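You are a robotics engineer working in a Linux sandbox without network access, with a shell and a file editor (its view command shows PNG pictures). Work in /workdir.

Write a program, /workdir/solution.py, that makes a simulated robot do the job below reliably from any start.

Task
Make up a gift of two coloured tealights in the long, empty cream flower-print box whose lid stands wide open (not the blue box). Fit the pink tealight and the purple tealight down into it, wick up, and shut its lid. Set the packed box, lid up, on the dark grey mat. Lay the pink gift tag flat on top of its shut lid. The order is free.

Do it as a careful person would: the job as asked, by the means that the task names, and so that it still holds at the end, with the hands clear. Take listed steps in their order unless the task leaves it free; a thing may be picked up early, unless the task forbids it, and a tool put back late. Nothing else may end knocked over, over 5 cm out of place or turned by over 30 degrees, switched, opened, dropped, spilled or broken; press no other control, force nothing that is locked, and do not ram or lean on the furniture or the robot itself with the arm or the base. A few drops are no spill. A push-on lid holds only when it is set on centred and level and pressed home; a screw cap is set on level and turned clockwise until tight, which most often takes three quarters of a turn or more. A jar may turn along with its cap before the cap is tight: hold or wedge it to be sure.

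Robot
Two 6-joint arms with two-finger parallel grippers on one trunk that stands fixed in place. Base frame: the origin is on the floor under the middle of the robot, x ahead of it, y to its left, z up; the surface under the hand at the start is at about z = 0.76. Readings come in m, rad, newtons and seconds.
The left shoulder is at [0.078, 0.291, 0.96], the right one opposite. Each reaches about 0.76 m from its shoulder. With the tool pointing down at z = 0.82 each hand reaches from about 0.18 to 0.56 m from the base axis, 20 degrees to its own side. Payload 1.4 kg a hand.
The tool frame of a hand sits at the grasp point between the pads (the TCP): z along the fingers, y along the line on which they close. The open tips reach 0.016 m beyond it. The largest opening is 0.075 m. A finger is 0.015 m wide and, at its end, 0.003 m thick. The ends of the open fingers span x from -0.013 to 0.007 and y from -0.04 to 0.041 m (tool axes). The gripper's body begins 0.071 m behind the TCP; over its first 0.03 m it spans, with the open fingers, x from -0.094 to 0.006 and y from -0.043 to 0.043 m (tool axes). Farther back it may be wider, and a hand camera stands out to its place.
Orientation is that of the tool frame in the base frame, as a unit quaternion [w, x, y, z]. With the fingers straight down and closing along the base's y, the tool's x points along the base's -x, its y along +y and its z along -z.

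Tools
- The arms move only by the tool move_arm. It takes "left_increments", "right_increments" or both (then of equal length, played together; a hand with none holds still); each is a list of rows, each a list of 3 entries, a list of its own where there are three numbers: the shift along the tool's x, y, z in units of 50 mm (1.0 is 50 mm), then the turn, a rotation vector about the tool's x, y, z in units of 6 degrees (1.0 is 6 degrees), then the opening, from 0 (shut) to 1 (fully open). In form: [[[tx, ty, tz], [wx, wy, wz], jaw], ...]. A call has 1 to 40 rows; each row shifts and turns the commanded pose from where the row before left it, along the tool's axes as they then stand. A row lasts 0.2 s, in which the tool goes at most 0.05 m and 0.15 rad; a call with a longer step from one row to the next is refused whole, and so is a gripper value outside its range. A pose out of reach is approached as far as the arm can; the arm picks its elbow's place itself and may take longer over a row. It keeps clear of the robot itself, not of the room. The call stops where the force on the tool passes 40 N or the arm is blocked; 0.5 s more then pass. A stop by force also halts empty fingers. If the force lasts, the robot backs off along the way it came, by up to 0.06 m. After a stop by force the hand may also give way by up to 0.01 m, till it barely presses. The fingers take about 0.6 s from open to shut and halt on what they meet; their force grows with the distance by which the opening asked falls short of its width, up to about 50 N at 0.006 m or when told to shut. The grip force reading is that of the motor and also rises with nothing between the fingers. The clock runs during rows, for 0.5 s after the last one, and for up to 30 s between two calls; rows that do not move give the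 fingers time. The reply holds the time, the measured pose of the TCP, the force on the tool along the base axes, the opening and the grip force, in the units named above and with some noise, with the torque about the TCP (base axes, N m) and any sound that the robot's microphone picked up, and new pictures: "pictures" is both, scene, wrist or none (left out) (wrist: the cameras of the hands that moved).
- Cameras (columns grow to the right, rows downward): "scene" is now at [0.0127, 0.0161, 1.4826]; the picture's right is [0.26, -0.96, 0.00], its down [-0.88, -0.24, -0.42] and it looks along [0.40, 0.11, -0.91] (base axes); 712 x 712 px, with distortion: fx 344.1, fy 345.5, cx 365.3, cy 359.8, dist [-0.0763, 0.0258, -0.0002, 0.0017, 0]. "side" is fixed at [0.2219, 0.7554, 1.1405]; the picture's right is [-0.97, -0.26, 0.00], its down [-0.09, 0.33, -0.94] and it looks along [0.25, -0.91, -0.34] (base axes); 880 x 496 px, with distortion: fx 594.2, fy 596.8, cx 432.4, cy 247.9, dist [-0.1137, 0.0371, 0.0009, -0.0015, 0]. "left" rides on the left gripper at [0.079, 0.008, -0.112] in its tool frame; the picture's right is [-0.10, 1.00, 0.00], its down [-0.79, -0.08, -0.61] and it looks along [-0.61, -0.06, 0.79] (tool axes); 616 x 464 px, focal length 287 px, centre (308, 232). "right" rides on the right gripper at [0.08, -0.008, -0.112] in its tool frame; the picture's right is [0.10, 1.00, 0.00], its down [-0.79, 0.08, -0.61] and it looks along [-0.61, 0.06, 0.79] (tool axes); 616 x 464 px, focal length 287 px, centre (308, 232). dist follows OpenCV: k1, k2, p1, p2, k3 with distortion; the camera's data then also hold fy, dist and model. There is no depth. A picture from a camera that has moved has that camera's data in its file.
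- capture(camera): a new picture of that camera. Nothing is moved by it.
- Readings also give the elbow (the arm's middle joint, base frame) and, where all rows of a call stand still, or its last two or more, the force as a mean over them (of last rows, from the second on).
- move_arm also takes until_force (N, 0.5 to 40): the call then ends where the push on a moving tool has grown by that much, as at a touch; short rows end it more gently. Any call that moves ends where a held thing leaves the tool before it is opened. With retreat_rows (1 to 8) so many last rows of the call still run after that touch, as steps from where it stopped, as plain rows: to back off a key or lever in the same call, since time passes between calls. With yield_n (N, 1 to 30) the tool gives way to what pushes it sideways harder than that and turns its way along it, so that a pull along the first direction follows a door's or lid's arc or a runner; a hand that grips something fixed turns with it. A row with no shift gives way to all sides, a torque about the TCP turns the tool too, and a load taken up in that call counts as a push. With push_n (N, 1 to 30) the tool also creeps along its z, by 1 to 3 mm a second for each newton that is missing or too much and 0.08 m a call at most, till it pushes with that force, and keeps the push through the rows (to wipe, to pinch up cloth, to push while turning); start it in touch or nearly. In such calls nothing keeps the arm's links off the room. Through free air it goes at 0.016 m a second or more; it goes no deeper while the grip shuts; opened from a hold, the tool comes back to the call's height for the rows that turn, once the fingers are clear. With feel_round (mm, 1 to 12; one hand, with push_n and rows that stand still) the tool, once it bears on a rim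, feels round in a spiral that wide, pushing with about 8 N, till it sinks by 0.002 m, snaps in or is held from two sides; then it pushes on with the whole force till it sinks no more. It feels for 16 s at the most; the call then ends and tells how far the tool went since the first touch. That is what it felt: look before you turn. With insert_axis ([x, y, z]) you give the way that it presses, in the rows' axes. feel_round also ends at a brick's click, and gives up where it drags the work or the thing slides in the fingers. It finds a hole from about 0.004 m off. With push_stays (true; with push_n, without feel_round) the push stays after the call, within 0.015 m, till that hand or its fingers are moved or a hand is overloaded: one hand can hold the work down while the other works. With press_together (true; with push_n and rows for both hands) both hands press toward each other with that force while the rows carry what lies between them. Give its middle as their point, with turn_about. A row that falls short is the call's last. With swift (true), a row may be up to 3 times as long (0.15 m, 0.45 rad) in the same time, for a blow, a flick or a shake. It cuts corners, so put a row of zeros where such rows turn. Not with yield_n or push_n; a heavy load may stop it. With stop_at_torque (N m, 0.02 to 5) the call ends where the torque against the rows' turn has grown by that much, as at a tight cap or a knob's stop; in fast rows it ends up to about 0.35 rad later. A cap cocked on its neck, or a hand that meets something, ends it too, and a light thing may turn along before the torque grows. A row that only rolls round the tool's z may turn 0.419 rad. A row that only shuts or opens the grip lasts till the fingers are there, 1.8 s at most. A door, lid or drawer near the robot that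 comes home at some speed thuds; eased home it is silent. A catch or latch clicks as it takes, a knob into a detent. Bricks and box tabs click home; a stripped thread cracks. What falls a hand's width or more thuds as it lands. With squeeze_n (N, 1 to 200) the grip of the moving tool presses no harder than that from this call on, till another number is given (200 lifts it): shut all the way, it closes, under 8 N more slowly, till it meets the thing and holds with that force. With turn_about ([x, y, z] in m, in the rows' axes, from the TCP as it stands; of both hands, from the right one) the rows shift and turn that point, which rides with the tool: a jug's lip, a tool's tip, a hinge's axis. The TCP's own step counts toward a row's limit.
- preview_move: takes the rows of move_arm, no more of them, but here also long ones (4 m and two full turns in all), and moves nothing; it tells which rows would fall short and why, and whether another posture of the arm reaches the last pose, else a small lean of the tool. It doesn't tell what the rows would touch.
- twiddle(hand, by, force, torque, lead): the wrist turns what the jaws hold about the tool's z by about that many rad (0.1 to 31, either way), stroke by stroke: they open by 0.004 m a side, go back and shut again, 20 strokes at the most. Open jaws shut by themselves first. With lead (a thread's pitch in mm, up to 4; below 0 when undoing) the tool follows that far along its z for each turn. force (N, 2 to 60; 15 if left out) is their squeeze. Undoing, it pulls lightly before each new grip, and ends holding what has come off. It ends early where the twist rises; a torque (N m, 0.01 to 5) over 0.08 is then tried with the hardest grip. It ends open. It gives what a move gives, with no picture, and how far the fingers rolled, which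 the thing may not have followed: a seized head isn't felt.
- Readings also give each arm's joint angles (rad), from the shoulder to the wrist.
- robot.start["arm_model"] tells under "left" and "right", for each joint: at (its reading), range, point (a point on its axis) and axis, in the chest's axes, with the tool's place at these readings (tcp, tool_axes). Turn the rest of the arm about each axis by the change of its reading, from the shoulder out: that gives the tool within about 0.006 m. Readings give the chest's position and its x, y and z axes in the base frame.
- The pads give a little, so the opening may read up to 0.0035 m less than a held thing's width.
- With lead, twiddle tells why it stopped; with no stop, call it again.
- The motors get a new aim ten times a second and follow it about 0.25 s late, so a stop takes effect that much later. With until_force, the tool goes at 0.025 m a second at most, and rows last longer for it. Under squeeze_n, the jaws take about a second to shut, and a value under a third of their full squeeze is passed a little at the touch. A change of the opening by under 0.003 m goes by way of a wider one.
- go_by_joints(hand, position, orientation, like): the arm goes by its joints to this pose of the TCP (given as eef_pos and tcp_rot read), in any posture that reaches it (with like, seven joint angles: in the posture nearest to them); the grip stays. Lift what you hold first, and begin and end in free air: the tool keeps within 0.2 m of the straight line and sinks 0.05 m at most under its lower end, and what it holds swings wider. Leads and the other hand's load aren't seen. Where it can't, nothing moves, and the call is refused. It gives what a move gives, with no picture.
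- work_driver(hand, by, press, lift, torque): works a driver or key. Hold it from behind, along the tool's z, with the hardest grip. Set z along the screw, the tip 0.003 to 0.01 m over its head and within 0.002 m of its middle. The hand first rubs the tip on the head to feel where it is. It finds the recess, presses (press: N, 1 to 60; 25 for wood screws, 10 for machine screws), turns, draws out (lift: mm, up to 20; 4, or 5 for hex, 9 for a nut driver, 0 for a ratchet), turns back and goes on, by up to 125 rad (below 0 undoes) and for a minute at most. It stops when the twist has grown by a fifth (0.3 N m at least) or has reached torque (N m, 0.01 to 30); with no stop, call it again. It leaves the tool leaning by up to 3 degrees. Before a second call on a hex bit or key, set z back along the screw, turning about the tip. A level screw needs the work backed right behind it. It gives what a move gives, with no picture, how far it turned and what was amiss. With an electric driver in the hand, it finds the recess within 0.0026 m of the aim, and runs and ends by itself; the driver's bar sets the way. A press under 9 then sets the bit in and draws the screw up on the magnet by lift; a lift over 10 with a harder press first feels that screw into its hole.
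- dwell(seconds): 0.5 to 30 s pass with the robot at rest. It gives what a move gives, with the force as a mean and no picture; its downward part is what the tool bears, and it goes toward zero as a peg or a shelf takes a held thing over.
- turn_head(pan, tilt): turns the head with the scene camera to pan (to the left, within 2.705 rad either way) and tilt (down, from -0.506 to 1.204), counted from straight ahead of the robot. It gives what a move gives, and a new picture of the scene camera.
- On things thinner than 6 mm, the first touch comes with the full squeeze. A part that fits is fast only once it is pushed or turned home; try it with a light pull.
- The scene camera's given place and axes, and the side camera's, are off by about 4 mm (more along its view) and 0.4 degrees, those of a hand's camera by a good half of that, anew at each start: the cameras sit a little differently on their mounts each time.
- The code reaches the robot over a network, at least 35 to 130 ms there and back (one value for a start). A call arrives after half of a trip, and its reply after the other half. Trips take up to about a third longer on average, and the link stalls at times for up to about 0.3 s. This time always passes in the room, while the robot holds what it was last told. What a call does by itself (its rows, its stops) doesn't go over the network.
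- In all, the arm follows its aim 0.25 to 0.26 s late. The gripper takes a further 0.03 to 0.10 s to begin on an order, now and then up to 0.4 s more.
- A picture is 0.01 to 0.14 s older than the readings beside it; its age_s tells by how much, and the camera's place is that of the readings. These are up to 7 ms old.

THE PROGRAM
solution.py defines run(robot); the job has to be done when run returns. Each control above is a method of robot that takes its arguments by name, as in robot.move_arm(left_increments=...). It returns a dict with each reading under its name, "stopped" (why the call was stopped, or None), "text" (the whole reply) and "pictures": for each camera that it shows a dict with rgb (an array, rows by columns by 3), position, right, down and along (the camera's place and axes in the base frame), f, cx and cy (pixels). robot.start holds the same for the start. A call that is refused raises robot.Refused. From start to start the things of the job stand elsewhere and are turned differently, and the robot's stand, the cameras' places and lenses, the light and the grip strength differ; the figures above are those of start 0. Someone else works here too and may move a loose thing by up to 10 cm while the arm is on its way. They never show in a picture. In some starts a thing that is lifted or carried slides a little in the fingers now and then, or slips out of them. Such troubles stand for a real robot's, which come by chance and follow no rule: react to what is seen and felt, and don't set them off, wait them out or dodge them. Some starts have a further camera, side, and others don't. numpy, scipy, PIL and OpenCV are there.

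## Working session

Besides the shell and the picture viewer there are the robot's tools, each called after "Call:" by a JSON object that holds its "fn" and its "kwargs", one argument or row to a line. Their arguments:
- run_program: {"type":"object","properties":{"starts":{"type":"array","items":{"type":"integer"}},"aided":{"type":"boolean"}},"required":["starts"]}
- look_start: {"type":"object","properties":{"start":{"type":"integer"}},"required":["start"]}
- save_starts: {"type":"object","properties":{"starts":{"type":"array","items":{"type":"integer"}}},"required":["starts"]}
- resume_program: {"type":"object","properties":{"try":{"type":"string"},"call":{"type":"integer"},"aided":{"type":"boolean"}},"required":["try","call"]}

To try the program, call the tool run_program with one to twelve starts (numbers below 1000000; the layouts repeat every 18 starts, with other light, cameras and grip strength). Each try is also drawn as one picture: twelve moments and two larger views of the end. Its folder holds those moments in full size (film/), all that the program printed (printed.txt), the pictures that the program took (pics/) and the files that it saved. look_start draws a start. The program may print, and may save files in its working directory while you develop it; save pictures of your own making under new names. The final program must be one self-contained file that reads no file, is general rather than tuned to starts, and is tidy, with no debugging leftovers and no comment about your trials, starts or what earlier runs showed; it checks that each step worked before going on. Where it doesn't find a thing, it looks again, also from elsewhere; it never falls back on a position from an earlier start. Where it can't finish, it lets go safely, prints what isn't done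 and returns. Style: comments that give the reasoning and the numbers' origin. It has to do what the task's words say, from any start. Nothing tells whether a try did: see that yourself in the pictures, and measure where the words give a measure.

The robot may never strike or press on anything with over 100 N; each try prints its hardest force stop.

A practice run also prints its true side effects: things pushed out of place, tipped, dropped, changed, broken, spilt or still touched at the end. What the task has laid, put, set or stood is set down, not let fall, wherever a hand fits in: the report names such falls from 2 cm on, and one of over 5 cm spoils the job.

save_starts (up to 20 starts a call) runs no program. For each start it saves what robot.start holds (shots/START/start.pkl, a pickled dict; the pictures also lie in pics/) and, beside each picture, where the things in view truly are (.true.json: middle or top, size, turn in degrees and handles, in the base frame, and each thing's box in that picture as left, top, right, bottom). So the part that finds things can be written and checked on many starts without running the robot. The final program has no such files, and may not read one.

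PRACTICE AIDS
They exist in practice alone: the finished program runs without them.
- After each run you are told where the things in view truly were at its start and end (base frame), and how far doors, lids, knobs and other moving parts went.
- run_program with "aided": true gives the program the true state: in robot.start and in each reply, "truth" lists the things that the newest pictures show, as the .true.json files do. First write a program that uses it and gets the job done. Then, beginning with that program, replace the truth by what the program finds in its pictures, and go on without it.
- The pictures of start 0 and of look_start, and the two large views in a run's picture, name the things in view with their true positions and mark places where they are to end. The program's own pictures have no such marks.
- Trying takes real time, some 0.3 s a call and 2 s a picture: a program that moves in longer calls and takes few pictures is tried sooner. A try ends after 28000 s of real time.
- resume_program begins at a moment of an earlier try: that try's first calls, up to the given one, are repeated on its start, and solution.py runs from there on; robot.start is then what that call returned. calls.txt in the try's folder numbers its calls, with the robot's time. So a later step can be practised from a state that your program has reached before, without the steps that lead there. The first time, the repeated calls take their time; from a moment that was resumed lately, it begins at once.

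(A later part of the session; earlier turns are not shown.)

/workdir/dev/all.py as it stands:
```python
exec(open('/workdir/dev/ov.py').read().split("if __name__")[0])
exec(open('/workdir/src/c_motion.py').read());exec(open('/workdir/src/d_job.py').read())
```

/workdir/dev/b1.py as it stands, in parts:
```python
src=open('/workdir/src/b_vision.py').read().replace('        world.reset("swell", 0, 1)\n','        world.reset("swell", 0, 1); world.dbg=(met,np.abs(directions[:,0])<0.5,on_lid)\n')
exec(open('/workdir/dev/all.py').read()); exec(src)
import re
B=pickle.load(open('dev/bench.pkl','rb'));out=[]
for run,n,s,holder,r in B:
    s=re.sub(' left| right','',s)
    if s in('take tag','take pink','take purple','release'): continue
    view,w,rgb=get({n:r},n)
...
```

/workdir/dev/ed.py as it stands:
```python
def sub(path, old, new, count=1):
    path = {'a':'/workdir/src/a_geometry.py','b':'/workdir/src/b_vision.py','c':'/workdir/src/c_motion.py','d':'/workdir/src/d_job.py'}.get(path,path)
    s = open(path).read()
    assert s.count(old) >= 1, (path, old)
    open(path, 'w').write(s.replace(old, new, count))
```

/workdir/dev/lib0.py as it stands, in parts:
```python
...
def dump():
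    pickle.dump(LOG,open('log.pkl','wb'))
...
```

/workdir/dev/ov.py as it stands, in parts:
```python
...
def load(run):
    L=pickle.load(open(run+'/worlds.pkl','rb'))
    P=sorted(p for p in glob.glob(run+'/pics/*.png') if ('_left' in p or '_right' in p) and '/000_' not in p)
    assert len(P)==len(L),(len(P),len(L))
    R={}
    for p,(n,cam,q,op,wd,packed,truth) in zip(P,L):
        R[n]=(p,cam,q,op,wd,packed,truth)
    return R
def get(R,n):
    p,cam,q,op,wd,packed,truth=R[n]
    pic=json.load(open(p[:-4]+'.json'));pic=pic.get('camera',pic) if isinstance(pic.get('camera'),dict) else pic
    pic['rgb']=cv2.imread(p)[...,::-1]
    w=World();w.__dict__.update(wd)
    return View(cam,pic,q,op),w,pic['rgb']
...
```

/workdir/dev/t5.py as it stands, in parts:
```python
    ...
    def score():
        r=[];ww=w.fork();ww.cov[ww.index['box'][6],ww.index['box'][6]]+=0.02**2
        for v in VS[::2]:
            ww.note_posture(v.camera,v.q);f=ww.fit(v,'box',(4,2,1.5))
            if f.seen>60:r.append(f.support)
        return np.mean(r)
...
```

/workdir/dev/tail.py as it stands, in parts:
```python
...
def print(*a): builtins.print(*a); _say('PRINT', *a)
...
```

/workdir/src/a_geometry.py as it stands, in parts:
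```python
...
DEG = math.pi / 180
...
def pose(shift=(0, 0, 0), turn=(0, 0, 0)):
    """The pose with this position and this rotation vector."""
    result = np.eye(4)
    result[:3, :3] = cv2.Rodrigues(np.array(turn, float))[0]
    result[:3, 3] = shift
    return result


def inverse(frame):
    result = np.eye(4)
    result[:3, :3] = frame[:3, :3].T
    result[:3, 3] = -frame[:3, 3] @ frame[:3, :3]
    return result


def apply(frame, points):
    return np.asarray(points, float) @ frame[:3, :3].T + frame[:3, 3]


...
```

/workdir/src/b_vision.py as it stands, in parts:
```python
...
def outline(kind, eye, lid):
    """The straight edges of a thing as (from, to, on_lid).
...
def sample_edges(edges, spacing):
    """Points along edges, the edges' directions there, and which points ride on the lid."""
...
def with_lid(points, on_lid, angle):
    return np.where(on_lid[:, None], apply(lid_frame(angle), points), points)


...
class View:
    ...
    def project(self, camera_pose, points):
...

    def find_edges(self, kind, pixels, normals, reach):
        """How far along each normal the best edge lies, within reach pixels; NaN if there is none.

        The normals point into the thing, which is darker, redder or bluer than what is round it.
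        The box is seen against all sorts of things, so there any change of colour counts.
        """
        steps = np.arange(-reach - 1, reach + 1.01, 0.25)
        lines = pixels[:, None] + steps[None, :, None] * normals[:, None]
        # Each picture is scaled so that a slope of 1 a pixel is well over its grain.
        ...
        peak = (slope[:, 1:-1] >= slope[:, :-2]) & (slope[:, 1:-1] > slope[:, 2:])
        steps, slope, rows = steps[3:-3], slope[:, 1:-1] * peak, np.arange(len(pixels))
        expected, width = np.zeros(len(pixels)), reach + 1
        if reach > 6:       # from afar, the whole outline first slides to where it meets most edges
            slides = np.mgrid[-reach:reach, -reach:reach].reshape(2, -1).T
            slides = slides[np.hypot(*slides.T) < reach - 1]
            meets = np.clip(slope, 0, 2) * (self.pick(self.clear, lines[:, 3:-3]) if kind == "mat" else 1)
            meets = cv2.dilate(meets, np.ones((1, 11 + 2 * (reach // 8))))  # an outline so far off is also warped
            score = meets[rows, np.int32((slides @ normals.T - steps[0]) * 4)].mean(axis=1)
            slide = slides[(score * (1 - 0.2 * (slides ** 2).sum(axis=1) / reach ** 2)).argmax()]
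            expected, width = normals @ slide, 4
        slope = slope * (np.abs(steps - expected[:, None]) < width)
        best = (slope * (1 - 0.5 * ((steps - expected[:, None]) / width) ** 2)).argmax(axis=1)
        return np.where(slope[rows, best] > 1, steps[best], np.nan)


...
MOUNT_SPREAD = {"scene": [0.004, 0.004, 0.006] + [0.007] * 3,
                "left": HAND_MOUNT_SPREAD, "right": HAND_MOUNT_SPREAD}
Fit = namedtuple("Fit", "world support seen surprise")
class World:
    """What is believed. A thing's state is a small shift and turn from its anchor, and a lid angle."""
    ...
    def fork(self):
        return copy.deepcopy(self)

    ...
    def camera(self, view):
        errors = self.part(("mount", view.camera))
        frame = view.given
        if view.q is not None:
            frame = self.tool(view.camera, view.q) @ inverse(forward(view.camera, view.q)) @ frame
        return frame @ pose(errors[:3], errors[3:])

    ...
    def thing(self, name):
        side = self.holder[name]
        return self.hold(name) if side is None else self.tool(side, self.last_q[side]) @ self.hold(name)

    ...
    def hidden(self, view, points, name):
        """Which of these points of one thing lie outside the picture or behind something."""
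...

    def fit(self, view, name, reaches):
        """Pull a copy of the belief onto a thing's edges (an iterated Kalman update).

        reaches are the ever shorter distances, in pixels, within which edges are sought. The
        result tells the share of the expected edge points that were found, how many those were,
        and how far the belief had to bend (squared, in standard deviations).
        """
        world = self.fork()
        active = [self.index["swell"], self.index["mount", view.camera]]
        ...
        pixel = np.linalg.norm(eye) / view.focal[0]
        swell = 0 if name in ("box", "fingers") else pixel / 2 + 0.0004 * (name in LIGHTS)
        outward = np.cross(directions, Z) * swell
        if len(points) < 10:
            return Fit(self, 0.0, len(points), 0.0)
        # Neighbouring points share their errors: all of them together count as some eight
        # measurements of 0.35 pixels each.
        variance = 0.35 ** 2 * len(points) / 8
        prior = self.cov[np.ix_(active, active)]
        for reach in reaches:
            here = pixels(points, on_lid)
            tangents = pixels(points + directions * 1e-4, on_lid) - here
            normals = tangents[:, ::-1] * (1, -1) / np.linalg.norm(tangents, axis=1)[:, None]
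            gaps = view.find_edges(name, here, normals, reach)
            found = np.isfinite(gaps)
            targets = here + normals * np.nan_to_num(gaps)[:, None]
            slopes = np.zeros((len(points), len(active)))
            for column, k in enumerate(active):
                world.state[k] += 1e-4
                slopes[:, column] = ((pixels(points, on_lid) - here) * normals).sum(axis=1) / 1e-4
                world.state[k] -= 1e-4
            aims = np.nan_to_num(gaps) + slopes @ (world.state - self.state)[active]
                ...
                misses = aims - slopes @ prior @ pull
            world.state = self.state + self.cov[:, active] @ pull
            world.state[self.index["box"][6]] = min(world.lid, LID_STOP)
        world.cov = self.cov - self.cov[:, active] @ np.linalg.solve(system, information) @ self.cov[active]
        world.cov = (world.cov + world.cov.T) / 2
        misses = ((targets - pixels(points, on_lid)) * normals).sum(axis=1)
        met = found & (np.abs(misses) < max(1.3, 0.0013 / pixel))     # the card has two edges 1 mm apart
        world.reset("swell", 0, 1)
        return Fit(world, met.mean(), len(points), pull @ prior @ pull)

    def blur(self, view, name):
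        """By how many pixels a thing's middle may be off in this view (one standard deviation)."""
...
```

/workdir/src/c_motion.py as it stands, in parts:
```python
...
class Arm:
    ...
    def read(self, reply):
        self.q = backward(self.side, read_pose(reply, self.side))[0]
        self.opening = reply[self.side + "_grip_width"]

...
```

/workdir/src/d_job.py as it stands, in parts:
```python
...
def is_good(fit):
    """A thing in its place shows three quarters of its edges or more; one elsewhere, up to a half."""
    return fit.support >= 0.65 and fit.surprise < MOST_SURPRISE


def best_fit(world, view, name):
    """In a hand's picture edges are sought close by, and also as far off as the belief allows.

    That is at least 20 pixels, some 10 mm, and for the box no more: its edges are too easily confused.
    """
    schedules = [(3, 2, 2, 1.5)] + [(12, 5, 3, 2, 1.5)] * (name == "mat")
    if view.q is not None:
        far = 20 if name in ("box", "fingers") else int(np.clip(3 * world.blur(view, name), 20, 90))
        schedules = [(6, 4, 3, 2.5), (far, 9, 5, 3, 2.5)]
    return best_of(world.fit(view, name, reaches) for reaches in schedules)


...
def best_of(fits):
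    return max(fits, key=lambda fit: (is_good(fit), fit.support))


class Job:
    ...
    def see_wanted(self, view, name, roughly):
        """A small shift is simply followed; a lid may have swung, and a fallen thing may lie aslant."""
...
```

```bash
cd /workdir && cp -r src src_old && cat > dev/mkref.py <<'EOF'
exec(open('/workdir/dev/all.py').read())
import re
B=pickle.load(open('dev/bench.pkl','rb'));out=[]
for run,n,s,holder,r in B:
    s=re.sub(' left| right','',s)
    if s in('take tag','take pink','take purple','release') or holder: continue
    view,w,rgb=get({n:r},n)
    f=best_fit(w,view,'box')
    if is_good(f): out.append((s,run,n,r,f.world.__dict__))
pickle.dump(out,open('dev/ref.pkl','wb'));print(len(out))
EOF
python3 dev/mkref.py
cat > dev/b2.py <<'EOF'
# b2.py srcdir part : perturbed priors -> right / rejected / wrong
exec(open('/workdir/dev/all.py').read())
for f in 'a_geometry b_vision c_motion d_job'.split(): exec(open(f'/workdir/{sys.argv[1]}/{f}.py').read())
import collections
cv2.setNumThreads(1)
B=pickle.load(open('dev/ref.pkl','rb'));C=collections.defaultdict(collections.Counter);t0=time.process_time();bad=[]
for k,(s,run,n,r,refd) in enumerate(B):
    if k%int(os.environ.get('EVERY',2)): continue
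    view,w,rgb=get({n:r},n);ref=World();ref.__dict__.update(refd)
    eye=apply(inverse(ref.thing('box')),ref.camera(view)[:3,3]);p,d,l=sample_edges(outline('box',eye,ref.lid),0.004)
    p=p[~l];p=p[~ref.hidden(view,apply(ref.thing('box'),p),'box')]
    def local(w): return apply(inverse(w.camera(view))@w.thing('box'),p)
    rng=np.random.default_rng(k)
    for kind in ('same','noise','moved'):
        w2=w.fork()
        if kind=='noise':
            e,V=np.linalg.eigh(w.cov);dz=V@(np.sqrt(np.maximum(e,0))*rng.normal(size=len(e)))*1.8
            dz[w.cov.diagonal()==0]=0
            for c in MOUNT_SPREAD: dz[w.index['mount',c]]*=0.5
            dz[w.index['swell']]=0
            w2.state=ref.state+dz
        if kind=='moved':
            w2.anchor['box']=w2.anchor['box']@pose((rng.choice([-1,1])*rng.uniform(0.01,0.05),rng.normal()*0.006,0),Z*rng.normal()*2*DEG)
        j=Job.__new__(Job);j.world=w2
        ok=j.see_wanted(view,'box',False)
        err=np.linalg.norm((local(j.world)-local(ref)).mean(0))
        res='reject' if not ok else 'right' if err<0.003 else 'off5' if err<0.006 else 'WRONG'
        C[kind,s][res]+=1;C[kind,'ALL'][res]+=1
        if res=='WRONG' or (kind=='same' and res!='right'): bad.append((kind,s,run[5:],n,res,round(err*1000)))
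for k in sorted(C): print(k,dict(sorted(C[k].items())))
print('cpu',time.process_time()-t0);pickle.dump(bad,open(f'dev/bad_{sys.argv[1]}.pkl','wb'));print([b for b in bad if b[0]=='same'])
EOF
python3 - <<'EOF'
exec(open('/workdir/dev/ed.py').read())
sub('b','''    def find_edges(self, kind, pixels, normals, reach):''','''    def find_edges(self, kind, pixels, normals, reach, shares=None):''')
sub('b','''            score = meets[rows, np.int32((slides @ normals.T - steps[0]) * 4)].mean(axis=1)
''','''            score = meets[rows, np.int32((slides @ normals.T - steps[0]) * 4)] @ shares
''')
sub('b','''        prior = self.cov[np.ix_(active, active)]
        for reach in reaches:''','''        prior = self.cov[np.ix_(active, active)]
        # Only its short ends tell where a long thing lies along itself, so they count for two fifths.
        ends = np.abs(directions[:, 0]) < 0.5
        shares = np.where(ends, np.clip(2 / 3 * (~ends).sum() / max(ends.sum(), 1), 1, 6), 1)
        shares /= shares.sum()
        for reach in reaches:''')
sub('b','view.find_edges(name, here, normals, reach)','view.find_edges(name, here, normals, reach, shares)')
sub('b','return Fit(world, met.mean(), len(points)','return Fit(world, met @ shares, len(points)')
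sub('d','''        far = 20 if name in ("box", "fingers") else int(np.clip(3 * world.blur(view, name), 20, 90))
        schedules = [(6, 4, 3, 2.5), (far, 9, 5, 3, 2.5)]
''','''        far = 20 if name == "fingers" else int(np.clip(3.5 * world.blur(view, name), 20, 90))
        schedules = [(6, 4, 3, 2.5)] + [(reach, 9, 5, 3, 2.5) for reach in sorted({20, far})]
''')
EOF
(OMP_NUM_THREADS=1 python3 dev/b2.py src_old > v/b2_old.txt &  OMP_NUM_THREADS=1 python3 dev/b2.py src > v/b2_new.txt; wait); cat v/b2_old.txt v/b2_new.txt
```

```text
467
('moved', 'ALL') {'WRONG': 106, 'reject': 125, 'right': 3}
('moved', 'inspect') {'WRONG': 20, 'reject': 20}
('moved', 'put pink') {'WRONG': 13, 'reject': 27, 'right': 1}
('moved', 'put purple') {'WRONG': 19, 'reject': 22}
('moved', 'put tag') {'WRONG': 15, 'reject': 21}
('moved', 'shut_lid') {'WRONG': 7, 'reject': 23, 'right': 1}
('moved', 'take box') {'WRONG': 32, 'reject': 12, 'right': 1}
('noise', 'ALL') {'WRONG': 12, 'off5': 20, 'reject': 16, 'right': 186}
('noise', 'inspect') {'WRONG': 4, 'off5': 2, 'reject': 3, 'right': 31}
('noise', 'put pink') {'off5': 2, 'right': 39}
('noise', 'put purple') {'WRONG': 1, 'off5': 4, 'right': 36}
('noise', 'put tag') {'WRONG': 1, 'off5': 3, 'right': 32}
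('noise', 'shut_lid') {'WRONG': 2, 'off5': 5, 'reject': 9, 'right': 15}
('noise', 'take box') {'WRONG': 4, 'off5': 4, 'reject': 4, 'right': 33}
('same', 'ALL') {'right': 234}
('same', 'inspect') {'right': 40}
('same', 'put pink') {'right': 41}
('same', 'put purple') {'right': 41}
('same', 'put tag') {'right': 36}
('same', 'shut_lid') {'right': 31}
('same', 'take box') {'right': 45}
cpu 143.338289161
[]
('moved', 'ALL') {'WRONG': 45, 'off5': 2, 'reject': 163, 'right': 24}
('moved', 'inspect') {'reject': 36, 'right': 4}
('moved', 'put pink') {'WRONG': 4, 'off5': 2, 'reject': 31, 'right': 4}
('moved', 'put purple') {'WRONG': 6, 'reject': 30, 'right': 5}
('moved', 'put tag') {'WRONG': 14, 'reject': 20, 'right': 2}
('moved', 'shut_lid') {'WRONG': 4, 'reject': 26, 'right': 1}
('moved', 'take box') {'WRONG': 17, 'reject': 20, 'right': 8}
('noise', 'ALL') {'WRONG': 8, 'off5': 23, 'reject': 14, 'right': 189}
('noise', 'inspect') {'WRONG': 1, 'off5': 3, 'reject': 3, 'right': 33}
('noise', 'put pink') {'WRONG': 2, 'right': 39}
('noise', 'put purple') {'WRONG': 1, 'off5': 4, 'right': 36}
('noise', 'put tag') {'WRONG': 1, 'off5': 3, 'right': 32}
('noise', 'shut_lid') {'WRONG': 1, 'off5': 6, 'reject': 8, 'right': 16}
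('noise', 'take box') {'WRONG': 2, 'off5': 7, 'reject': 3, 'right': 33}
('same', 'ALL') {'WRONG': 4, 'off5': 2, 'reject': 7, 'right': 221}
('same', 'inspect') {'right': 40}
('same', 'put pink') {'right': 41}
('same', 'put purple') {'WRONG': 1, 'off5': 1, 'right': 39}
('same', 'put tag') {'reject': 1, 'right': 35}
('same', 'shut_lid') {'WRONG': 2, 'off5': 1, 'reject': 5, 'right': 23}
('same', 'take box') {'WRONG': 1, 'reject': 1, 'right': 43}
cpu 255.479350283
[('same', 'put purple', '028_start10', 78, 'off5', 4), ('same', 'put purple', '028_start15', 76, 'WRONG', 7), ('same', 'put tag', '028_start9', 105, 'reject', 3), ('same', 'shut_lid', '029_start29', 96, 'WRONG', 10), ('same', 'shut_lid', '029_start31', 95, 'reject', 2), ('same', 'shut_lid', '032_start40', 102, 'reject', 3), ('same', 'shut_lid', '032_start41', 98, 'reject', 3), ('same', 'shut_lid', '032_start42', 92, 'WRONG', 9), ('same', 'shut_lid', '039_start277', 98, 'off5', 4), ('same', 'take box', '046_start300', 23, 'reject', 6), ('same', 'shut_lid', '046_start303', 97, 'reject', 1), ('same', 'take box', '046_start309', 130, 'WRONG', 7), ('same', 'shut_lid', '046_start7', 94, 'reject', 3)]
```

```bash
cd /workdir && cat > dev/ov7.py <<'EOF'
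# ov7.py run:call ... : old reference (blue) and new fit (green met / red not) on the picture
exec(open('/workdir/dev/all.py').read())
REF={(b[1][5:],b[2]):b for b in pickle.load(open('dev/ref.pkl','rb'))}
ims=[];S=int(os.environ.get('S',520))
for a in sys.argv[1:]:
    run,n=a.split(':');n=int(n);view,w,rgb=get(load('runs/'+run),n)
    f=best_fit(w,view,'box');ws=[f.world]
    if (run,n) in REF: ref=World();ref.__dict__.update(REF[run,n][4]);ws.append(ref)
    for k,w in enumerate(ws):
        eye=apply(inverse(w.thing('box')),w.camera(view)[:3,3])
        p,d,l=sample_edges(outline('box',eye,w.lid),0.004)
        px=lambda p:view.project(w.camera(view),apply(w.thing('box'),with_lid(p,l,w.lid)))
        h=w.hidden(view,apply(w.thing('box'),with_lid(p,l,w.lid)),'box')
        here=px(p);t=px(p+d*1e-4)-here;nn=t[:,::-1]*(1,-1)/np.linalg.norm(t,axis=1)[:,None]
        if k==0:
            lo,hi=here[~h].min(0),here[~h].max(0);c=(lo+hi)/2;z=S/((hi-lo).max()*1.25)
            M=np.float32([[z,0,S/2-z*c[0]],[0,z,S/2-z*c[1]]])
            im=cv2.warpAffine(np.ascontiguousarray(rgb[...,::-1]),M,(S,S),flags=cv2.INTER_CUBIC);im=np.uint8(255*(im/255.)**0.8)
        g=view.find_edges('box',here,nn,2.5)
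        for (u,v),hh,gg in zip(here@M[:,:2].T+M[:,2],h,g):
            if not hh: cv2.circle(im,(int(round(u)),int(round(v))),1,(255,0,0) if k else (0,255,0) if abs(gg)<2 else (0,0,255),-1)
    cv2.putText(im,f"{a} {f.support:.2f} s{f.surprise:.0f}",(3,14),0,0.5,(0,255,255),1);ims.append(im)
cols=int(os.environ.get('COLS',3))
while len(ims)%cols: ims.append(ims[0]*0)
cv2.imwrite('v/m.png',np.vstack([np.hstack(ims[i:i+cols]) for i in range(0,len(ims),cols)]))
EOF
python3 dev/ov7.py 046_start308:24 028_start15:76 046_start300:23 046_start309:130 028_start9:105 028_start10:78
```

```text
(no output)
```

View /workdir/v/m.png

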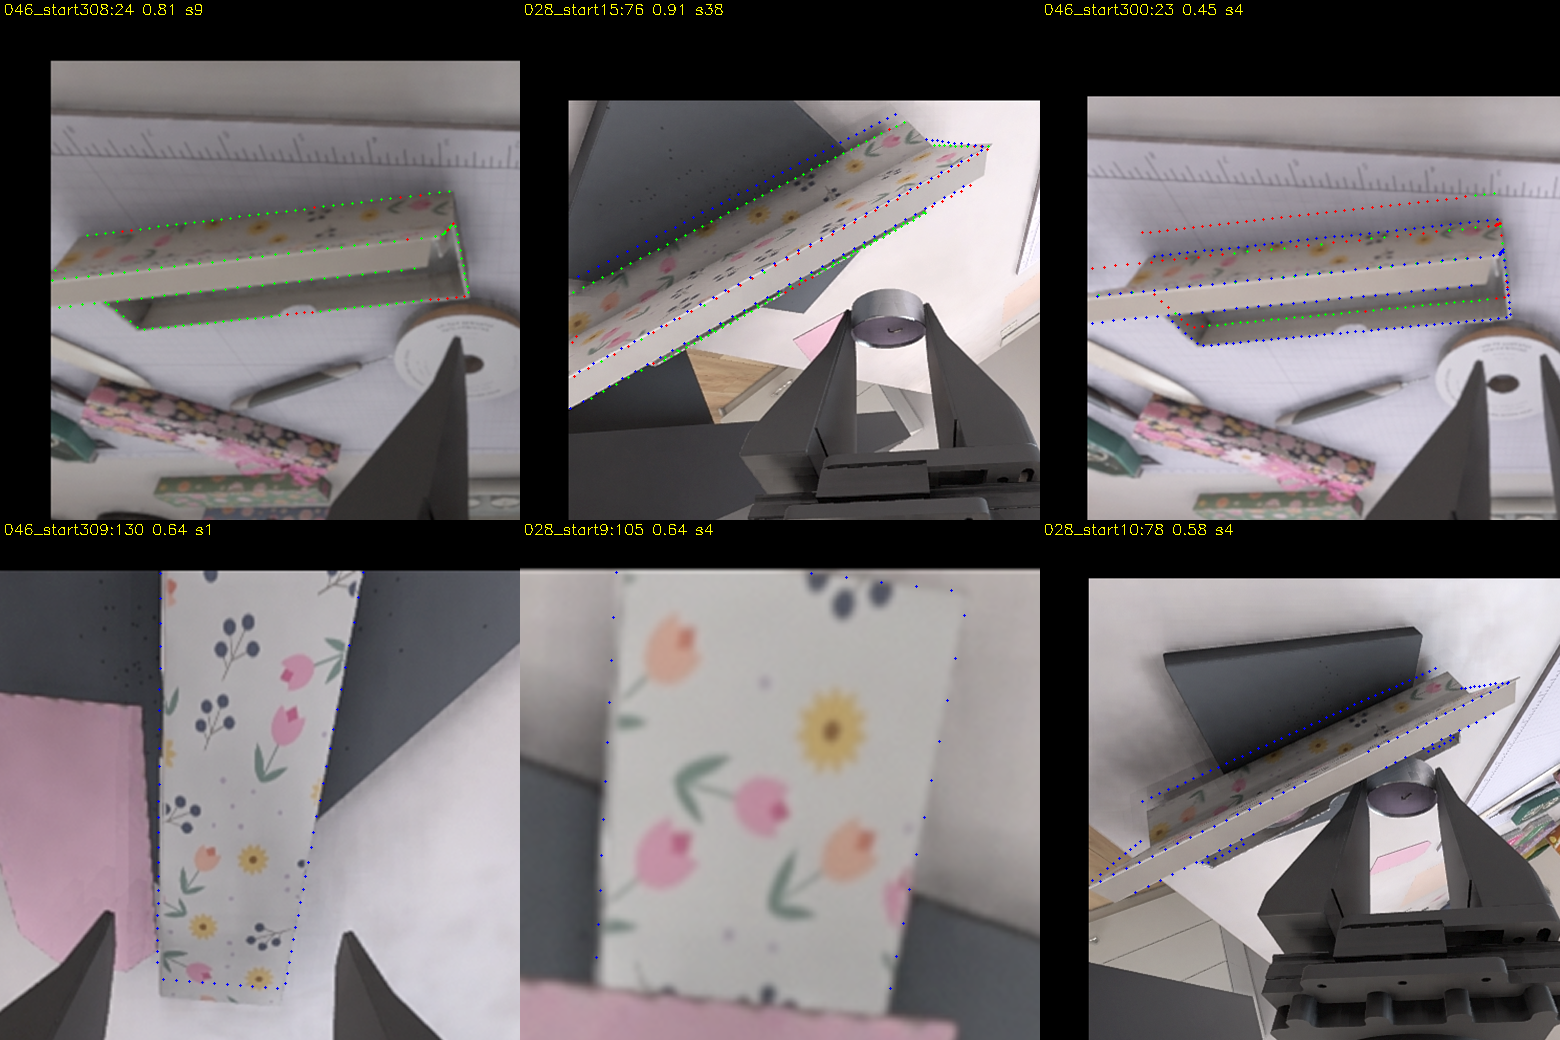

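```bash
cd /workdir && python3 - <<'EOF'
exec(open('/workdir/dev/ed.py').read())
sub('b','''    def find_edges(self, kind, pixels, normals, reach, shares=None):''','''    def find_edges(self, kind, pixels, normals, reach, shares=None, rank=0):''')
sub('b','''            slide = slides[(score * (1 - 0.2 * (slides ** 2).sum(axis=1) / reach ** 2)).argmax()]
''','''            score *= 1 - 0.2 * (slides ** 2).sum(axis=1) / reach ** 2
            for _ in range(rank + 1):
                slide = slides[score.argmax()]
                score[np.abs((slides - slide) @ normals.T) @ shares < 4] = 0
''')
sub('b','''    def fit(self, view, name, reaches):''','''    def fit(self, view, name, reaches, rank=0):''')
sub('b','''        ends = np.abs(directions[:, 0]) < 0.5
''','''        ends = (np.abs(directions[:, 0]) < 0.5) & (name == "box" and world.lid != 0)
''')
sub('b','view.find_edges(name, here, normals, reach, shares)','view.find_edges(name, here, normals, reach, shares, rank * (reach == reaches[0]))')
sub('d','''    schedules = [(3, 2, 2, 1.5)] + [(12, 5, 3, 2, 1.5)] * (name == "mat")
    if view.q is not None:
        far = 20 if name == "fingers" else int(np.clip(3.5 * world.blur(view, name), 20, 90))
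        schedules = [(6, 4, 3, 2.5)] + [(reach, 9, 5, 3, 2.5) for reach in sorted({20, far})]
    return best_of(world.fit(view, name, reaches) for reaches in schedules)
''','''    if view.q is None:
        schedules = [(3, 2, 2, 1.5)] + [(12, 5, 3, 2, 1.5)] * (name == "mat")
        return best_of(world.fit(view, name, reaches) for reaches in schedules)
    far = 20 if name == "fingers" else int(np.clip(3.5 * world.blur(view, name), 20, 90))
    fits = [world.fit(view, name, (6, 4, 3, 2.5))]
    for rank in range(5 if name == "box" else 1):
        fits.append(world.fit(view, name, (far, 9, 5, 3, 2.5), rank))
        if is_good(best_of(fits)) and best_of(fits).support > 0.85:
            break
    return best_of(fits)
''')
EOF
python3 - <<'EOF'
s=open('/workdir/dev/b2.py').read()
s=s.replace("    if k%int(os.environ.get('EVERY',2)): continue\n","    if refd['state'][refd['index']['box'][6]]==0 or (s=='shut_lid' and B[k-1][0]=='shut_lid'): continue\n    if k%int(os.environ.get('EVERY',2))!=int(os.environ.get('PART',0)): continue\n")
s=s.replace("err=np.linalg.norm((local(j.world)-local(ref)).mean(0))","d3=(local(j.world)-local(ref)).mean(0)@(inverse(ref.camera(view))@ref.thing('box'))[:3,:3];err=np.hypot(*d3[:2])")
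open('/workdir/dev/b2.py','w').write(s)
EOF
(OMP_NUM_THREADS=1 python3 dev/b2.py src_old > v/b2_old.txt &  OMP_NUM_THREADS=1 python3 dev/b2.py src > v/b2_new.txt; wait); cat v/b2_old.txt v/b2_new.txt
```

```text
('moved', 'ALL') {'WRONG': 87, 'reject': 94, 'right': 2}
('moved', 'inspect') {'WRONG': 20, 'reject': 20}
('moved', 'put pink') {'WRONG': 13, 'reject': 27, 'right': 1}
('moved', 'put purple') {'WRONG': 19, 'reject': 22}
('moved', 'shut_lid') {'WRONG': 6, 'reject': 13, 'right': 1}
('moved', 'take box') {'WRONG': 29, 'reject': 12}
('noise', 'ALL') {'WRONG': 8, 'off5': 11, 'reject': 10, 'right': 154}
('noise', 'inspect') {'WRONG': 4, 'off5': 1, 'reject': 3, 'right': 32}
('noise', 'put pink') {'off5': 2, 'right': 39}
('noise', 'put purple') {'WRONG': 1, 'off5': 4, 'right': 36}
('noise', 'shut_lid') {'off5': 2, 'reject': 3, 'right': 15}
('noise', 'take box') {'WRONG': 3, 'off5': 2, 'reject': 4, 'right': 32}
('same', 'ALL') {'right': 183}
('same', 'inspect') {'right': 40}
('same', 'put pink') {'right': 41}
('same', 'put purple') {'right': 41}
('same', 'shut_lid') {'right': 20}
('same', 'take box') {'right': 41}
cpu 132.201007711
[]
('moved', 'ALL') {'WRONG': 24, 'off5': 5, 'reject': 130, 'right': 24}
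('moved', 'inspect') {'reject': 36, 'right': 4}
('moved', 'put pink') {'WRONG': 6, 'off5': 3, 'reject': 28, 'right': 4}
('moved', 'put purple') {'WRONG': 4, 'off5': 1, 'reject': 31, 'right': 5}
('moved', 'shut_lid') {'WRONG': 2, 'reject': 16, 'right': 2}
('moved', 'take box') {'WRONG': 12, 'off5': 1, 'reject': 19, 'right': 9}
('noise', 'ALL') {'WRONG': 3, 'off5': 13, 'reject': 3, 'right': 164}
('noise', 'inspect') {'off5': 3, 'reject': 1, 'right': 36}
('noise', 'put pink') {'WRONG': 1, 'right': 40}
('noise', 'put purple') {'off5': 5, 'right': 36}
('noise', 'shut_lid') {'off5': 3, 'right': 17}
('noise', 'take box') {'WRONG': 2, 'off5': 2, 'reject': 2, 'right': 35}
('same', 'ALL') {'WRONG': 1, 'off5': 3, 'right': 179}
('same', 'inspect') {'right': 40}
('same', 'put pink') {'right': 41}
('same', 'put purple') {'WRONG': 1, 'off5': 1, 'right': 39}
('same', 'shut_lid') {'off5': 2, 'right': 18}
('same', 'take box') {'right': 41}
cpu 388.28043469399995
[('same', 'shut_lid', '027_start16', 92, 'off5', 4), ('same', 'put purple', '028_start10', 78, 'off5', 4), ('same', 'put purple', '028_start15', 76, 'WRONG', 7), ('same', 'shut_lid', '032_start39', 88, 'off5', 3)]
```

```bash
cd /workdir && grep -n "lay_tag" runs/046_start309/out.txt | head -3; awk '/== lay_tag/{f=1} f' runs/046_start309/out.txt | grep -v "search\|fit .* mat\|fingers" | cut -c1-175 | head -90; ls runs/046_start309/pics | grep png | tail -32 | tr '\n' ' '
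```

```text
206:== lay_tag [] call 98 t=277
236:== lay_tag [] call 111 t=313
278:== lay_tag [] call 126 t=348
== lay_tag [] call 98 t=277
== take right tag lean 0 at [-0.  0. 16.] call 98
   99 line r to [ 297.6 -229.3  838.3] err [-1.   0.5 -2.3] rot [ 0.   0.1 -0.1] f [0.2, -0.9, 2.9] w 0.0657
      fit 100 right tag 1.00/44 s5 d [-0.3 -0.1 -0.3] at [ 297.4 -229.3  762. ] tilt 0.3 yaw 65.6 truth-est [ 0.6  1.3 -2. ] tilt 0
   101 line r to [ 297.3 -229.3  800. ] err [ 0.1 -0.9 -0.4] rot [ 0.2 -0.1  0.1] f [0.6, -1.1, 1.5] w 0.0657
      fit 102 right tag 1.00/35 s1 d [-0.   0.1  0.1] at [ 297.4 -229.3  762.1] tilt 0.2 yaw 65.6 truth-est [ 0.6  1.3 -2.1] tilt 0
   103 line r to [ 297.3 -229.2  774.1] err [-0.6  0.5  5. ] rot [-0.  -0.1  0.1] f [0.2, -0.8, 8.2] w 0.0657
   104 grip (0,) -> 0.0494 moved [-0.8  0.1 -0.1] f [0.3, -0.1, 8.2]
   105 line r to [ 297.3 -229.2  812.1] err [0.  0.4 0. ] rot [-0.5  0.2 -0.1] f [-0.1, 0.6, -3.1] w 0.0494
      fit 106 right tag 1.00/20 s1 d [-0.5  0.2 -0.6] at [ 296.9 -228.9  795.1] tilt 0.4 yaw 64.9 truth-est [ 0.1  2.9 -2.1] tilt 0
== put right tag call 106
   !! 107 None stopped in row 40 (right hand): the held thing left the tool; the commanded pose is now the measured one
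   TEXT 107 stopped in row 40 (right hand): the held thing left the tool; the commanded pose is now the measured one
PRINT Looking afresh: the right arm stopped: stopped in row 40 (right hand): the held thing left the tool; the commanded pose is now the measured one
   108 grip (0,) -> 0.0156 moved [-1.8 -0.4 -0.5] f [-0.4, -0.9, -2.3]
   109 grip (0.0276,) -> 0.0278 moved [ 0.4 -0.4 -0.1] f [-1.1, 0.6, -0.6]
== survey [] call 109 t=305
   110 line r to [ 152.3 -553.7  976. ] err [ 0.6 -0.9  0.1] rot [-0.3  0.3  0.1] f [-0.5, 1.7, -1.8] w 0.0278
      fit 111 scene box 0.83/90 s0 d [ 0. -0.  0.] at [247.1 104.7 768.7] tilt 0.0 yaw 148.0 lid 0 truth-est [ 3.9 -2.7  0.3] tilt 0
      fit 111 scene box 0.41/98 s0 d [-0.8 -5.  -0.5] at [255.1 105.6 768.6] tilt 0.4 yaw 141.2 lid 0 truth-est [-4.1 -3.6  0.4] tilt 0 BAD
      fit 111 scene box 0.31/100 s0 d [-1.1 -1.  -0. ] at [277.4 103.6 769.1] tilt 0.0 yaw 125.8 lid 0 truth-est [-26.4  -1.6  -0.1] tilt 0 BAD
      fit 111 scene box 0.23/100 s0 d [0.8 0.8 0. ] at [271.7 102.4 769.1] tilt 0.1 yaw 146.4 lid 0 truth-est [-20.7  -0.4  -0.1] tilt 0 BAD
      fit 111 scene box 0.87/90 s0 d [ 5.3 -3.   0.2] at [252.4 101.7 769.3] tilt 1.0 yaw 148.2 lid 0 truth-est [-1.4  0.3 -0.3] tilt 0
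      fit 111 scene tag 0.00/44 s0 d [0. 0. 0.] at [ 296.9 -228.9  762.5] tilt 0.0 yaw 64.9 truth-est [ -9.9 208.9  -2.5] tilt 0 BAD
      fit 111 scene tag 0.00/44 s0 d [0. 0. 0.] at [ 296.9 -228.9  762.5] tilt 0.0 yaw 64.9 truth-est [ -9.9 208.9  -2.5] tilt 0 BAD
      fit 111 scene tag 1.00/44 s0 d [-0.4 -0.6 -0.1] at [287.1 -20.6 762.4] tilt 0.1 yaw 3.7 truth-est [-0.1  0.6 -2.4] tilt 0
== lay_tag [] call 111 t=313
== take left tag lean 0 at [-0.  0. 16.] call 111
   112 line l to [287.1 -20.7 838.4] err [-0.5 -0.9 -0.4] rot [-0.7  0.6  0.4] f [-3.1, 3.8, 2.1] w 0.0657
      fit 113 left box 0.92/79 s8 d [0.1 0.1 0.1] at [247.2 104.7 768.9] tilt 0.3 yaw 147.9 lid 0 truth-est [ 3.8 -2.7  0.1] tilt 0
      fit 113 left tag 1.00/44 s1 d [-0.3 -0.1 -0.8] at [286.9 -20.8 761.6] tilt 0.1 yaw 4.1 truth-est [ 0.1  0.8 -1.6] tilt 0
   114 line l to [286.9 -20.9 799.6] err [-0.2  0.3 -0.2] rot [ 0.1  0.2 -0. ] f [-1.5, 1.9, 3.2] w 0.0657
      fit 115 left box 0.83/58 s3 d [ 0.  -0.  -0.1] at [247.2 104.8 768.9] tilt 0.4 yaw 148.0 lid 0 truth-est [ 3.8 -2.8  0.1] tilt 0
      fit 115 left tag 1.00/35 s1 d [ 0.1 -0.  -0.1] at [287.  -20.8 761.4] tilt 0.2 yaw 4.2 truth-est [ 0.   0.8 -1.4] tilt 0
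   116 line l to [287.  -20.9 799.4] err [ 0.5  1.1 -2.1] rot [ 0.1  0.  -0.2] f [2.2, -3.5, -0.3] w 0.0657
   117 line l to [287.  -20.9 799.4] err [-0.2  1.2 -0.5] rot [0.3 0.1 0.1] f [-0.9, 1.1, -1.3] w 0.0657
   118 line l to [287.  -20.9 773.4] err [ 0.6 -0.1  4. ] rot [-0.1 -0.1  0.2] f [-2.2, 1.1, 3.7] w 0.0656
   119 grip (0,) -> 0.0494 moved [ 0.2 -0.1  0. ] f [-2.9, 2.3, 3.6]
   120 line l to [287.  -20.9 811.4] err [ 0.6  0.1 -3.4] rot [0.  0.2 0.2] f [-0.1, 0.0, -2.2] w 0.0494
      fit 121 left tag 1.00/19 s5 d [ 0.4 -1.  -0.5] at [287.2 -21.8 791.4] tilt 0.5 yaw 4.8 truth-est [-0.2  0.8 -1.4] tilt 0
      fit 121 left box 0.84/75 s2 d [-0.5  0.3  0. ] at [246.8 105.  768.9] tilt 0.5 yaw 148.0 lid 0 truth-est [ 4.2 -3.   0.1] tilt 0
== put left tag call 121
   !! 122 None stopped in row 19 (left hand): the held thing left the tool; the commanded pose is now the measured one
   TEXT 122 stopped in row 19 (left hand): the held thing left the tool; the commanded pose is now the measured one
PRINT Looking afresh: the left arm stopped: stopped in row 19 (left hand): the held thing left the tool; the commanded pose is now the measured one
   123 grip (0,) -> 0.0 moved [ 1.  -1.8  0.9] f [-0.4, 1.5, 0.6]
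   124 grip (0.012,) -> 0.012 moved [0.4 0.3 0. ] f [-1.1, 0.6, 0.3]
== survey [] call 124 t=341
   125 line l to [152.3 553.7 976. ] err [ 0.3 -0.5 -0.6] rot [-0.3 -0.1  0.2] f [-0.6, -3.7, -3.5] w 0.012
      fit 126 scene box 0.80/90 s0 d [-0. -0.  0.] at [246.7 105.  769. ] tilt 0.5 yaw 148.0 lid 0 truth-est [ 4.3 -3.   0. ] tilt 0
      fit 126 scene box 0.84/98 s0 d [-4.7  0.8  0.4] at [252.7 101.4 769. ] tilt 0.9 yaw 147.6 lid 0 truth-est [-1.7  0.6  0. ] tilt 0
      fit 126 scene box 0.68/100 s0 d [ 2.6 -2.5  0.7] at [267.4  92.  769.3] tilt 0.8 yaw 147.8 lid 0 truth-est [-16.4  10.   -0.3] tilt 0
      fit 126 scene box 0.63/100 s0 d [ 1.2 -0.5  0.6] at [273.6  88.  769.2] tilt 0.7 yaw 147.9 lid 0 truth-est [-22.6  14.   -0.2] tilt 0 BAD
      fit 126 scene box 0.83/90 s0 d [ 1.  -0.4  0.4] at [247.8 104.6 769. ] tilt 1.0 yaw 148.1 lid 0 truth-est [ 3.2 -2.6  0. ] tilt 0
      fit 126 scene tag 0.00/44 s0 d [0. 0. 0.] at [286.6 -22.  762.5] tilt 0.0 yaw 4.7 truth-est [-22.6  58.   -3.5] tilt 10 BAD
      fit 126 scene tag 1.00/42 s5 d [ 2.4 -0.8  0.2] at [264.7  38.5 768.1] tilt 7.1 yaw 150.5 truth-est [-0.7 -2.5 -9.1] tilt 10
      fit 126 scene tag 0.00/44 s0 d [0. 0. 0.] at [286.6 -22.  762.5] tilt 0.0 yaw 4.7 truth-est [-22.6  58.   -3.5] tilt 10 BAD
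== lay_tag [] call 126 t=348
== take right box lean 0 at [-60.  -0.  23.] call 126
   127 line r to [297.7  73.4 851.9] err [1.1 2.4 0.6] rot [ 0.7  0.2 -0.2] f [2.4, 3.4, 2.2] w 0.0626
      fit 128 right tag 1.00/22 s2 d [-0.1 -0.4  1.5] at [264.6  38.  769.6] tilt 8.6 yaw 150.4 truth-est [ -0.6  -2.  -10.6] tilt 10
      fit 128 right box 0.85/61 s2 d [-0.1  0.2 -0.2] at [246.6 105.2 768.8] tilt 0.4 yaw 147.9 lid 0 truth-est [ 4.4 -3.2  0.2] tilt 0
   129 line r to [297.6  73.4 813.8] err [-0.9  0.9  1. ] rot [ 0.1 -0.1  0.1] f [-0.4, -1.1, -0.6] w 0.0626
      fit 130 right tag 1.00/22 s2 d [-0.  -0.4  1.4] at [264.8  38.  769.6] tilt 8.3 yaw 150.4 truth-est [ -0.8  -2.  -10.6] tilt 10
      fit 130 right box 0.75/60 s1 d [-0.2  0.1  0. ] at [246.5 105.2 768.8] tilt 0.4 yaw 147.9 lid 0 truth-est [ 4.5 -3.2  0.2] tilt 0
   131 line r to [297.4  73.5 813.8] err [-0.7 -2.8 -3. ] rot [-0.3  0.2  0.1] f [-4.5, -4.6, -0.5] w 0.0626
   132 line r to [297.4  73.5 813.8] err [ 0.4 -1.2 -0.3] rot [-0.1  0.1 -0.1] f [-0.5, -1.3, -1.5] w 0.0626
   133 line r to [297.4  73.5 791.8] err [1.7 1.  1.9] rot [ 0.3 -0.2 -0.1] f [0.6, 1.8, 2.2] w 0.0626
   134 grip (0,) -> 0.0387 moved [-2.2 -1.  -2.3] f [-2.8, -3.4, 1.1]
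   135 line r to [297.4  73.5 825.8] err [-0.6 -2.4 -5. ] rot [-0.6  0.5 -0.1] f [-1.7, -2.9, -3.0] w 0.0387
      fit 136 right box 0.78/32 s1 d [ 1.3 -0.5 -0.7] at [247.7 102.2 797.5] tilt 1.6 yaw 148.0 lid 0 truth-est [ 2.3 -2.2  0.5] tilt 1
      fit 136 right tag 1.00/22 s3 d [-0.1 -0.5  1.7] at [264.7  37.9 769.9] tilt 8.6 yaw 150.2 truth-est [ -0.7  -1.9 -10.9] tilt 10
== put right box call 136
   137 line r to [ 348.6 -210.8  813.3] err [-0.5 -0.7 -0.2] rot [-0.1  0.2 -0.1] f [-0.6, 1.0, 0.8] w 0.0389
      fit 138 right box 0.91/34 s2 d [ 1.3 -1.9 -1.8] at [ 320.7 -162.6  788. ] tilt 0.7 yaw 119.9 lid 0 truth-est [ 1.3 -0.4  3. ] tilt 1
   139 line r to [ 347.1 -208.7  795.5] err [ 1.3 -0.2  0.9] rot [ 0.1 -0.   0.1] f [0.7, -1.3, 2.3] w 0.0389
      fit 140 right box 1.00/34 s5 d [ 2.  -3.8 -0.1] at [ 323.1 -164.1  771. ] tilt 2.4 yaw 119.8 lid 0 truth-est [-1.1  1.1  3. ] tilt 1
   141 line r to [ 346.2 -205.5  793.4] err [ 1.1 -0.5  1. ] rot [-0.4 -0.5  0.1] f [-2.7, 0.2, 0.2] w 0.0389
   142 line r to [ 346.2 -205.5  793.4] err [-0.3  0.4  0.2] rot [0.2 0.3 0. ] f [-4.0, 0.4, 0.2] w 0.0389
   143 line r to [ 346.2 -205.5  782.4] err [-0.7  0.2  0.9] rot [0.2 0.3 0.1] f [-0.5, -0.5, 3.3] w 0.0389
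== release ['right'] call 143 t=381
   144 grip (0.056,) -> 0.0553 moved [-0.4 -0.2 -0.5] f [-0.5, -0.3, 1.5]
   145 line r to [ 345.1 -205.5  832.8] err [ 0.8 -0.4 -0.6] rot [-0.   0.1 -0. ] f [2.6, 2.0, -2.4] w 0.0553
== survey [] call 145 t=384
   146 line r to [ 152.3 -553.7  976. ] err [-1.5  1.7 -2.6] rot [ 0.3  0.2 -0. ] f [0.2, 0.0, -1.5] w 0.0553
      fit 147 scene box 0.85/100 s0 d [-0.7  1.2 -0. ] at [ 318.4 -158.6  760. ] tilt 0.0 yaw 120.7 lid 0 truth-est [-0.4  1.6  0. ] tilt 0
      fit 147 scene tag 1.00/44 s2 d [-0.2 -0.8  0.1] at [264.6  37.7 768.3] tilt 5.6 yaw 148.6 truth-est [-0.6 -1.7 -9.3] tilt 10
== set_box [] call 147 t=390
== take right box lean 0 at [-60.  -0.  23.] call 147
   148 line r to [ 349.1 -210.1  843. ] err [ 1.8 -0.4  3. ] rot [ 0.4 -0.2 -0.1] f [-0.6, -1.6, 2.7] w 0.0618
131_right.png 137_scene.png 139_left.png 141_left.png 148_left.png 153_scene.png 155_right.png 157_right.png 164_right.png 166_right.png 168_right.png 176_scene.png 178_right.png 180_right.png 184_right.png 187_right.png 189_right.png 195_scene.png 196_scene.png 197_scene.png 198_scene.png 201_left.png 205_left.png 207_left.png 212_right.png 215_right.png 217_right.png 220_right.png 222_right.png 225_scene.png 226_scene.png 227_scene.png 
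```

```bash
cd /workdir && awk '/== set_box .* call 147/{f=1} f' runs/046_start309/out.txt | grep "==\|PRINT\|scene tag\|scene box" | grep -v BAD | cut -c1-175 | head -40; P=runs/046_start309/pics; python3 - <<'EOF'
import cv2,numpy as np
P='/workdir/runs/046_start309/pics/'
ims=[cv2.resize(cv2.imread(P+f'{n}_scene.png')[330:510,220:460],None,fx=2.2,fy=2.2,interpolation=cv2.INTER_CUBIC) for n in ('153','176','195')]
cv2.imwrite('/workdir/v/m.png',np.hstack(ims))
EOF
```

```text
== set_box [] call 147 t=390
== take right box lean 0 at [-60.  -0.  23.] call 147
== put right box call 155
== release ['right'] call 161 t=418
== survey [] call 163 t=421
      fit 165 scene box 0.84/95 s1 d [-2.5  0.9 -0. ] at [252.2 107.3 768.9] tilt 0.0 yaw 150.5 lid 0 truth-est [-2.2  0.7  0.1] tilt 0
      fit 165 scene box 0.82/97 s0 d [-4.7  1.6  0.2] at [251.4 108.  769.1] tilt 1.0 yaw 150.7 lid 0 truth-est [-1.4  0.  -0.1] tilt 0
      fit 165 scene box 0.85/95 s0 d [-3.2  1.4  0.1] at [251.5 107.8 769.1] tilt 1.0 yaw 150.7 lid 0 truth-est [-1.5  0.2 -0.1] tilt 0
      fit 165 scene tag 1.00/44 s2 d [-0.2  0.2  0.2] at [264.5  37.6 769.6] tilt 9.3 yaw 150.1 truth-est [ -0.5  -1.6 -10.6] tilt 10
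== lay_tag [] call 165 t=428
== plan_stop ['box'] call 165 t=428
PRINT Looking afresh: no hand can bring the box to its place
== survey [] call 165 t=428
      fit 166 scene box 0.85/94 s0 d [-0.2  0.1 -0. ] at [252.  107.3 768.9] tilt 0.1 yaw 150.5 lid 0 truth-est [-2.   0.7  0.1] tilt 0
      fit 166 scene tag 1.00/44 s2 d [-0.   0.   0.1] at [264.4  37.6 769.7] tilt 9.4 yaw 150.1 truth-est [ -0.4  -1.6 -10.7] tilt 10
== lay_tag [] call 166 t=430
== plan_stop ['box'] call 166 t=430
PRINT Looking afresh: no hand can bring the box to its place
== survey [] call 166 t=430
      fit 167 scene box 0.84/94 s0 d [-0.1  0.   0. ] at [252.  107.4 768.9] tilt 0.1 yaw 150.5 lid 0 truth-est [-2.   0.6  0.1] tilt 0
      fit 167 scene box 0.66/100 s0 d [ 0.2 -2.8  0.6] at [273.2  95.5 769.6] tilt 0.7 yaw 150.5 lid 0 truth-est [-23.2  12.5  -0.6] tilt 0
      fit 167 scene box 0.85/94 s0 d [-0.6  0.5  0.3] at [251.5 107.9 769.2] tilt 1.0 yaw 150.6 lid 0 truth-est [-1.5  0.1 -0.2] tilt 0
      fit 167 scene tag 1.00/44 s2 d [-0.   0.1  0.1] at [264.4  37.7 769.8] tilt 9.4 yaw 150.1 truth-est [ -0.4  -1.7 -10.8] tilt 10
== lay_tag [] call 167 t=432
== plan_stop ['box'] call 167 t=432
PRINT Looking afresh: no hand can bring the box to its place
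== survey [] call 167 t=432
      fit 168 scene box 0.85/94 s0 d [2.  0.9 0.3] at [254.  108.3 769.3] tilt 1.1 yaw 150.7 lid 0 truth-est [-4.  -0.3 -0.3] tilt 0
      fit 168 scene tag 1.00/44 s2 d [2.5 0.5 0.6] at [266.9  38.2 768.7] tilt 8.9 yaw 149.2 truth-est [-2.9 -2.2 -9.7] tilt 10
== calibrate ['left'] call 168 t=433
== calibrate ['right'] call 176 t=464
== survey [] call 189 t=516
      fit 192 scene box 0.86/91 s0 d [-0.1 -0.2  0. ] at [249.1 108.7 767.7] tilt 0.4 yaw 150.9 lid 0 truth-est [ 0.9 -0.7  1.3] tilt 0
      fit 192 scene tag 1.00/44 s2 d [-0.1  0.1  0. ] at [263.1  37.7 767.6] tilt 9.7 yaw 150.1 truth-est [ 0.9 -1.7 -8.6] tilt 10
== lay_tag [] call 192 t=530
== plan_stop ['box'] call 192 t=530
PRINT Looking afresh: no hand can bring the box to its place
== survey [] call 192 t=530
      fit 193 scene box 0.85/91 s0 d [-0.1 -0.2  0. ] at [249.  108.6 767.7] tilt 0.3 yaw 150.9 lid 0 truth-est [ 1.  -0.6  1.3] tilt 0
      fit 193 scene box 0.65/100 s0 d [ 0.9 -4.8  0.6] at [270.5  96.2 769.6] tilt 0.8 yaw 150.5 lid 0 truth-est [-20.5  11.8  -0.6] tilt 0
```

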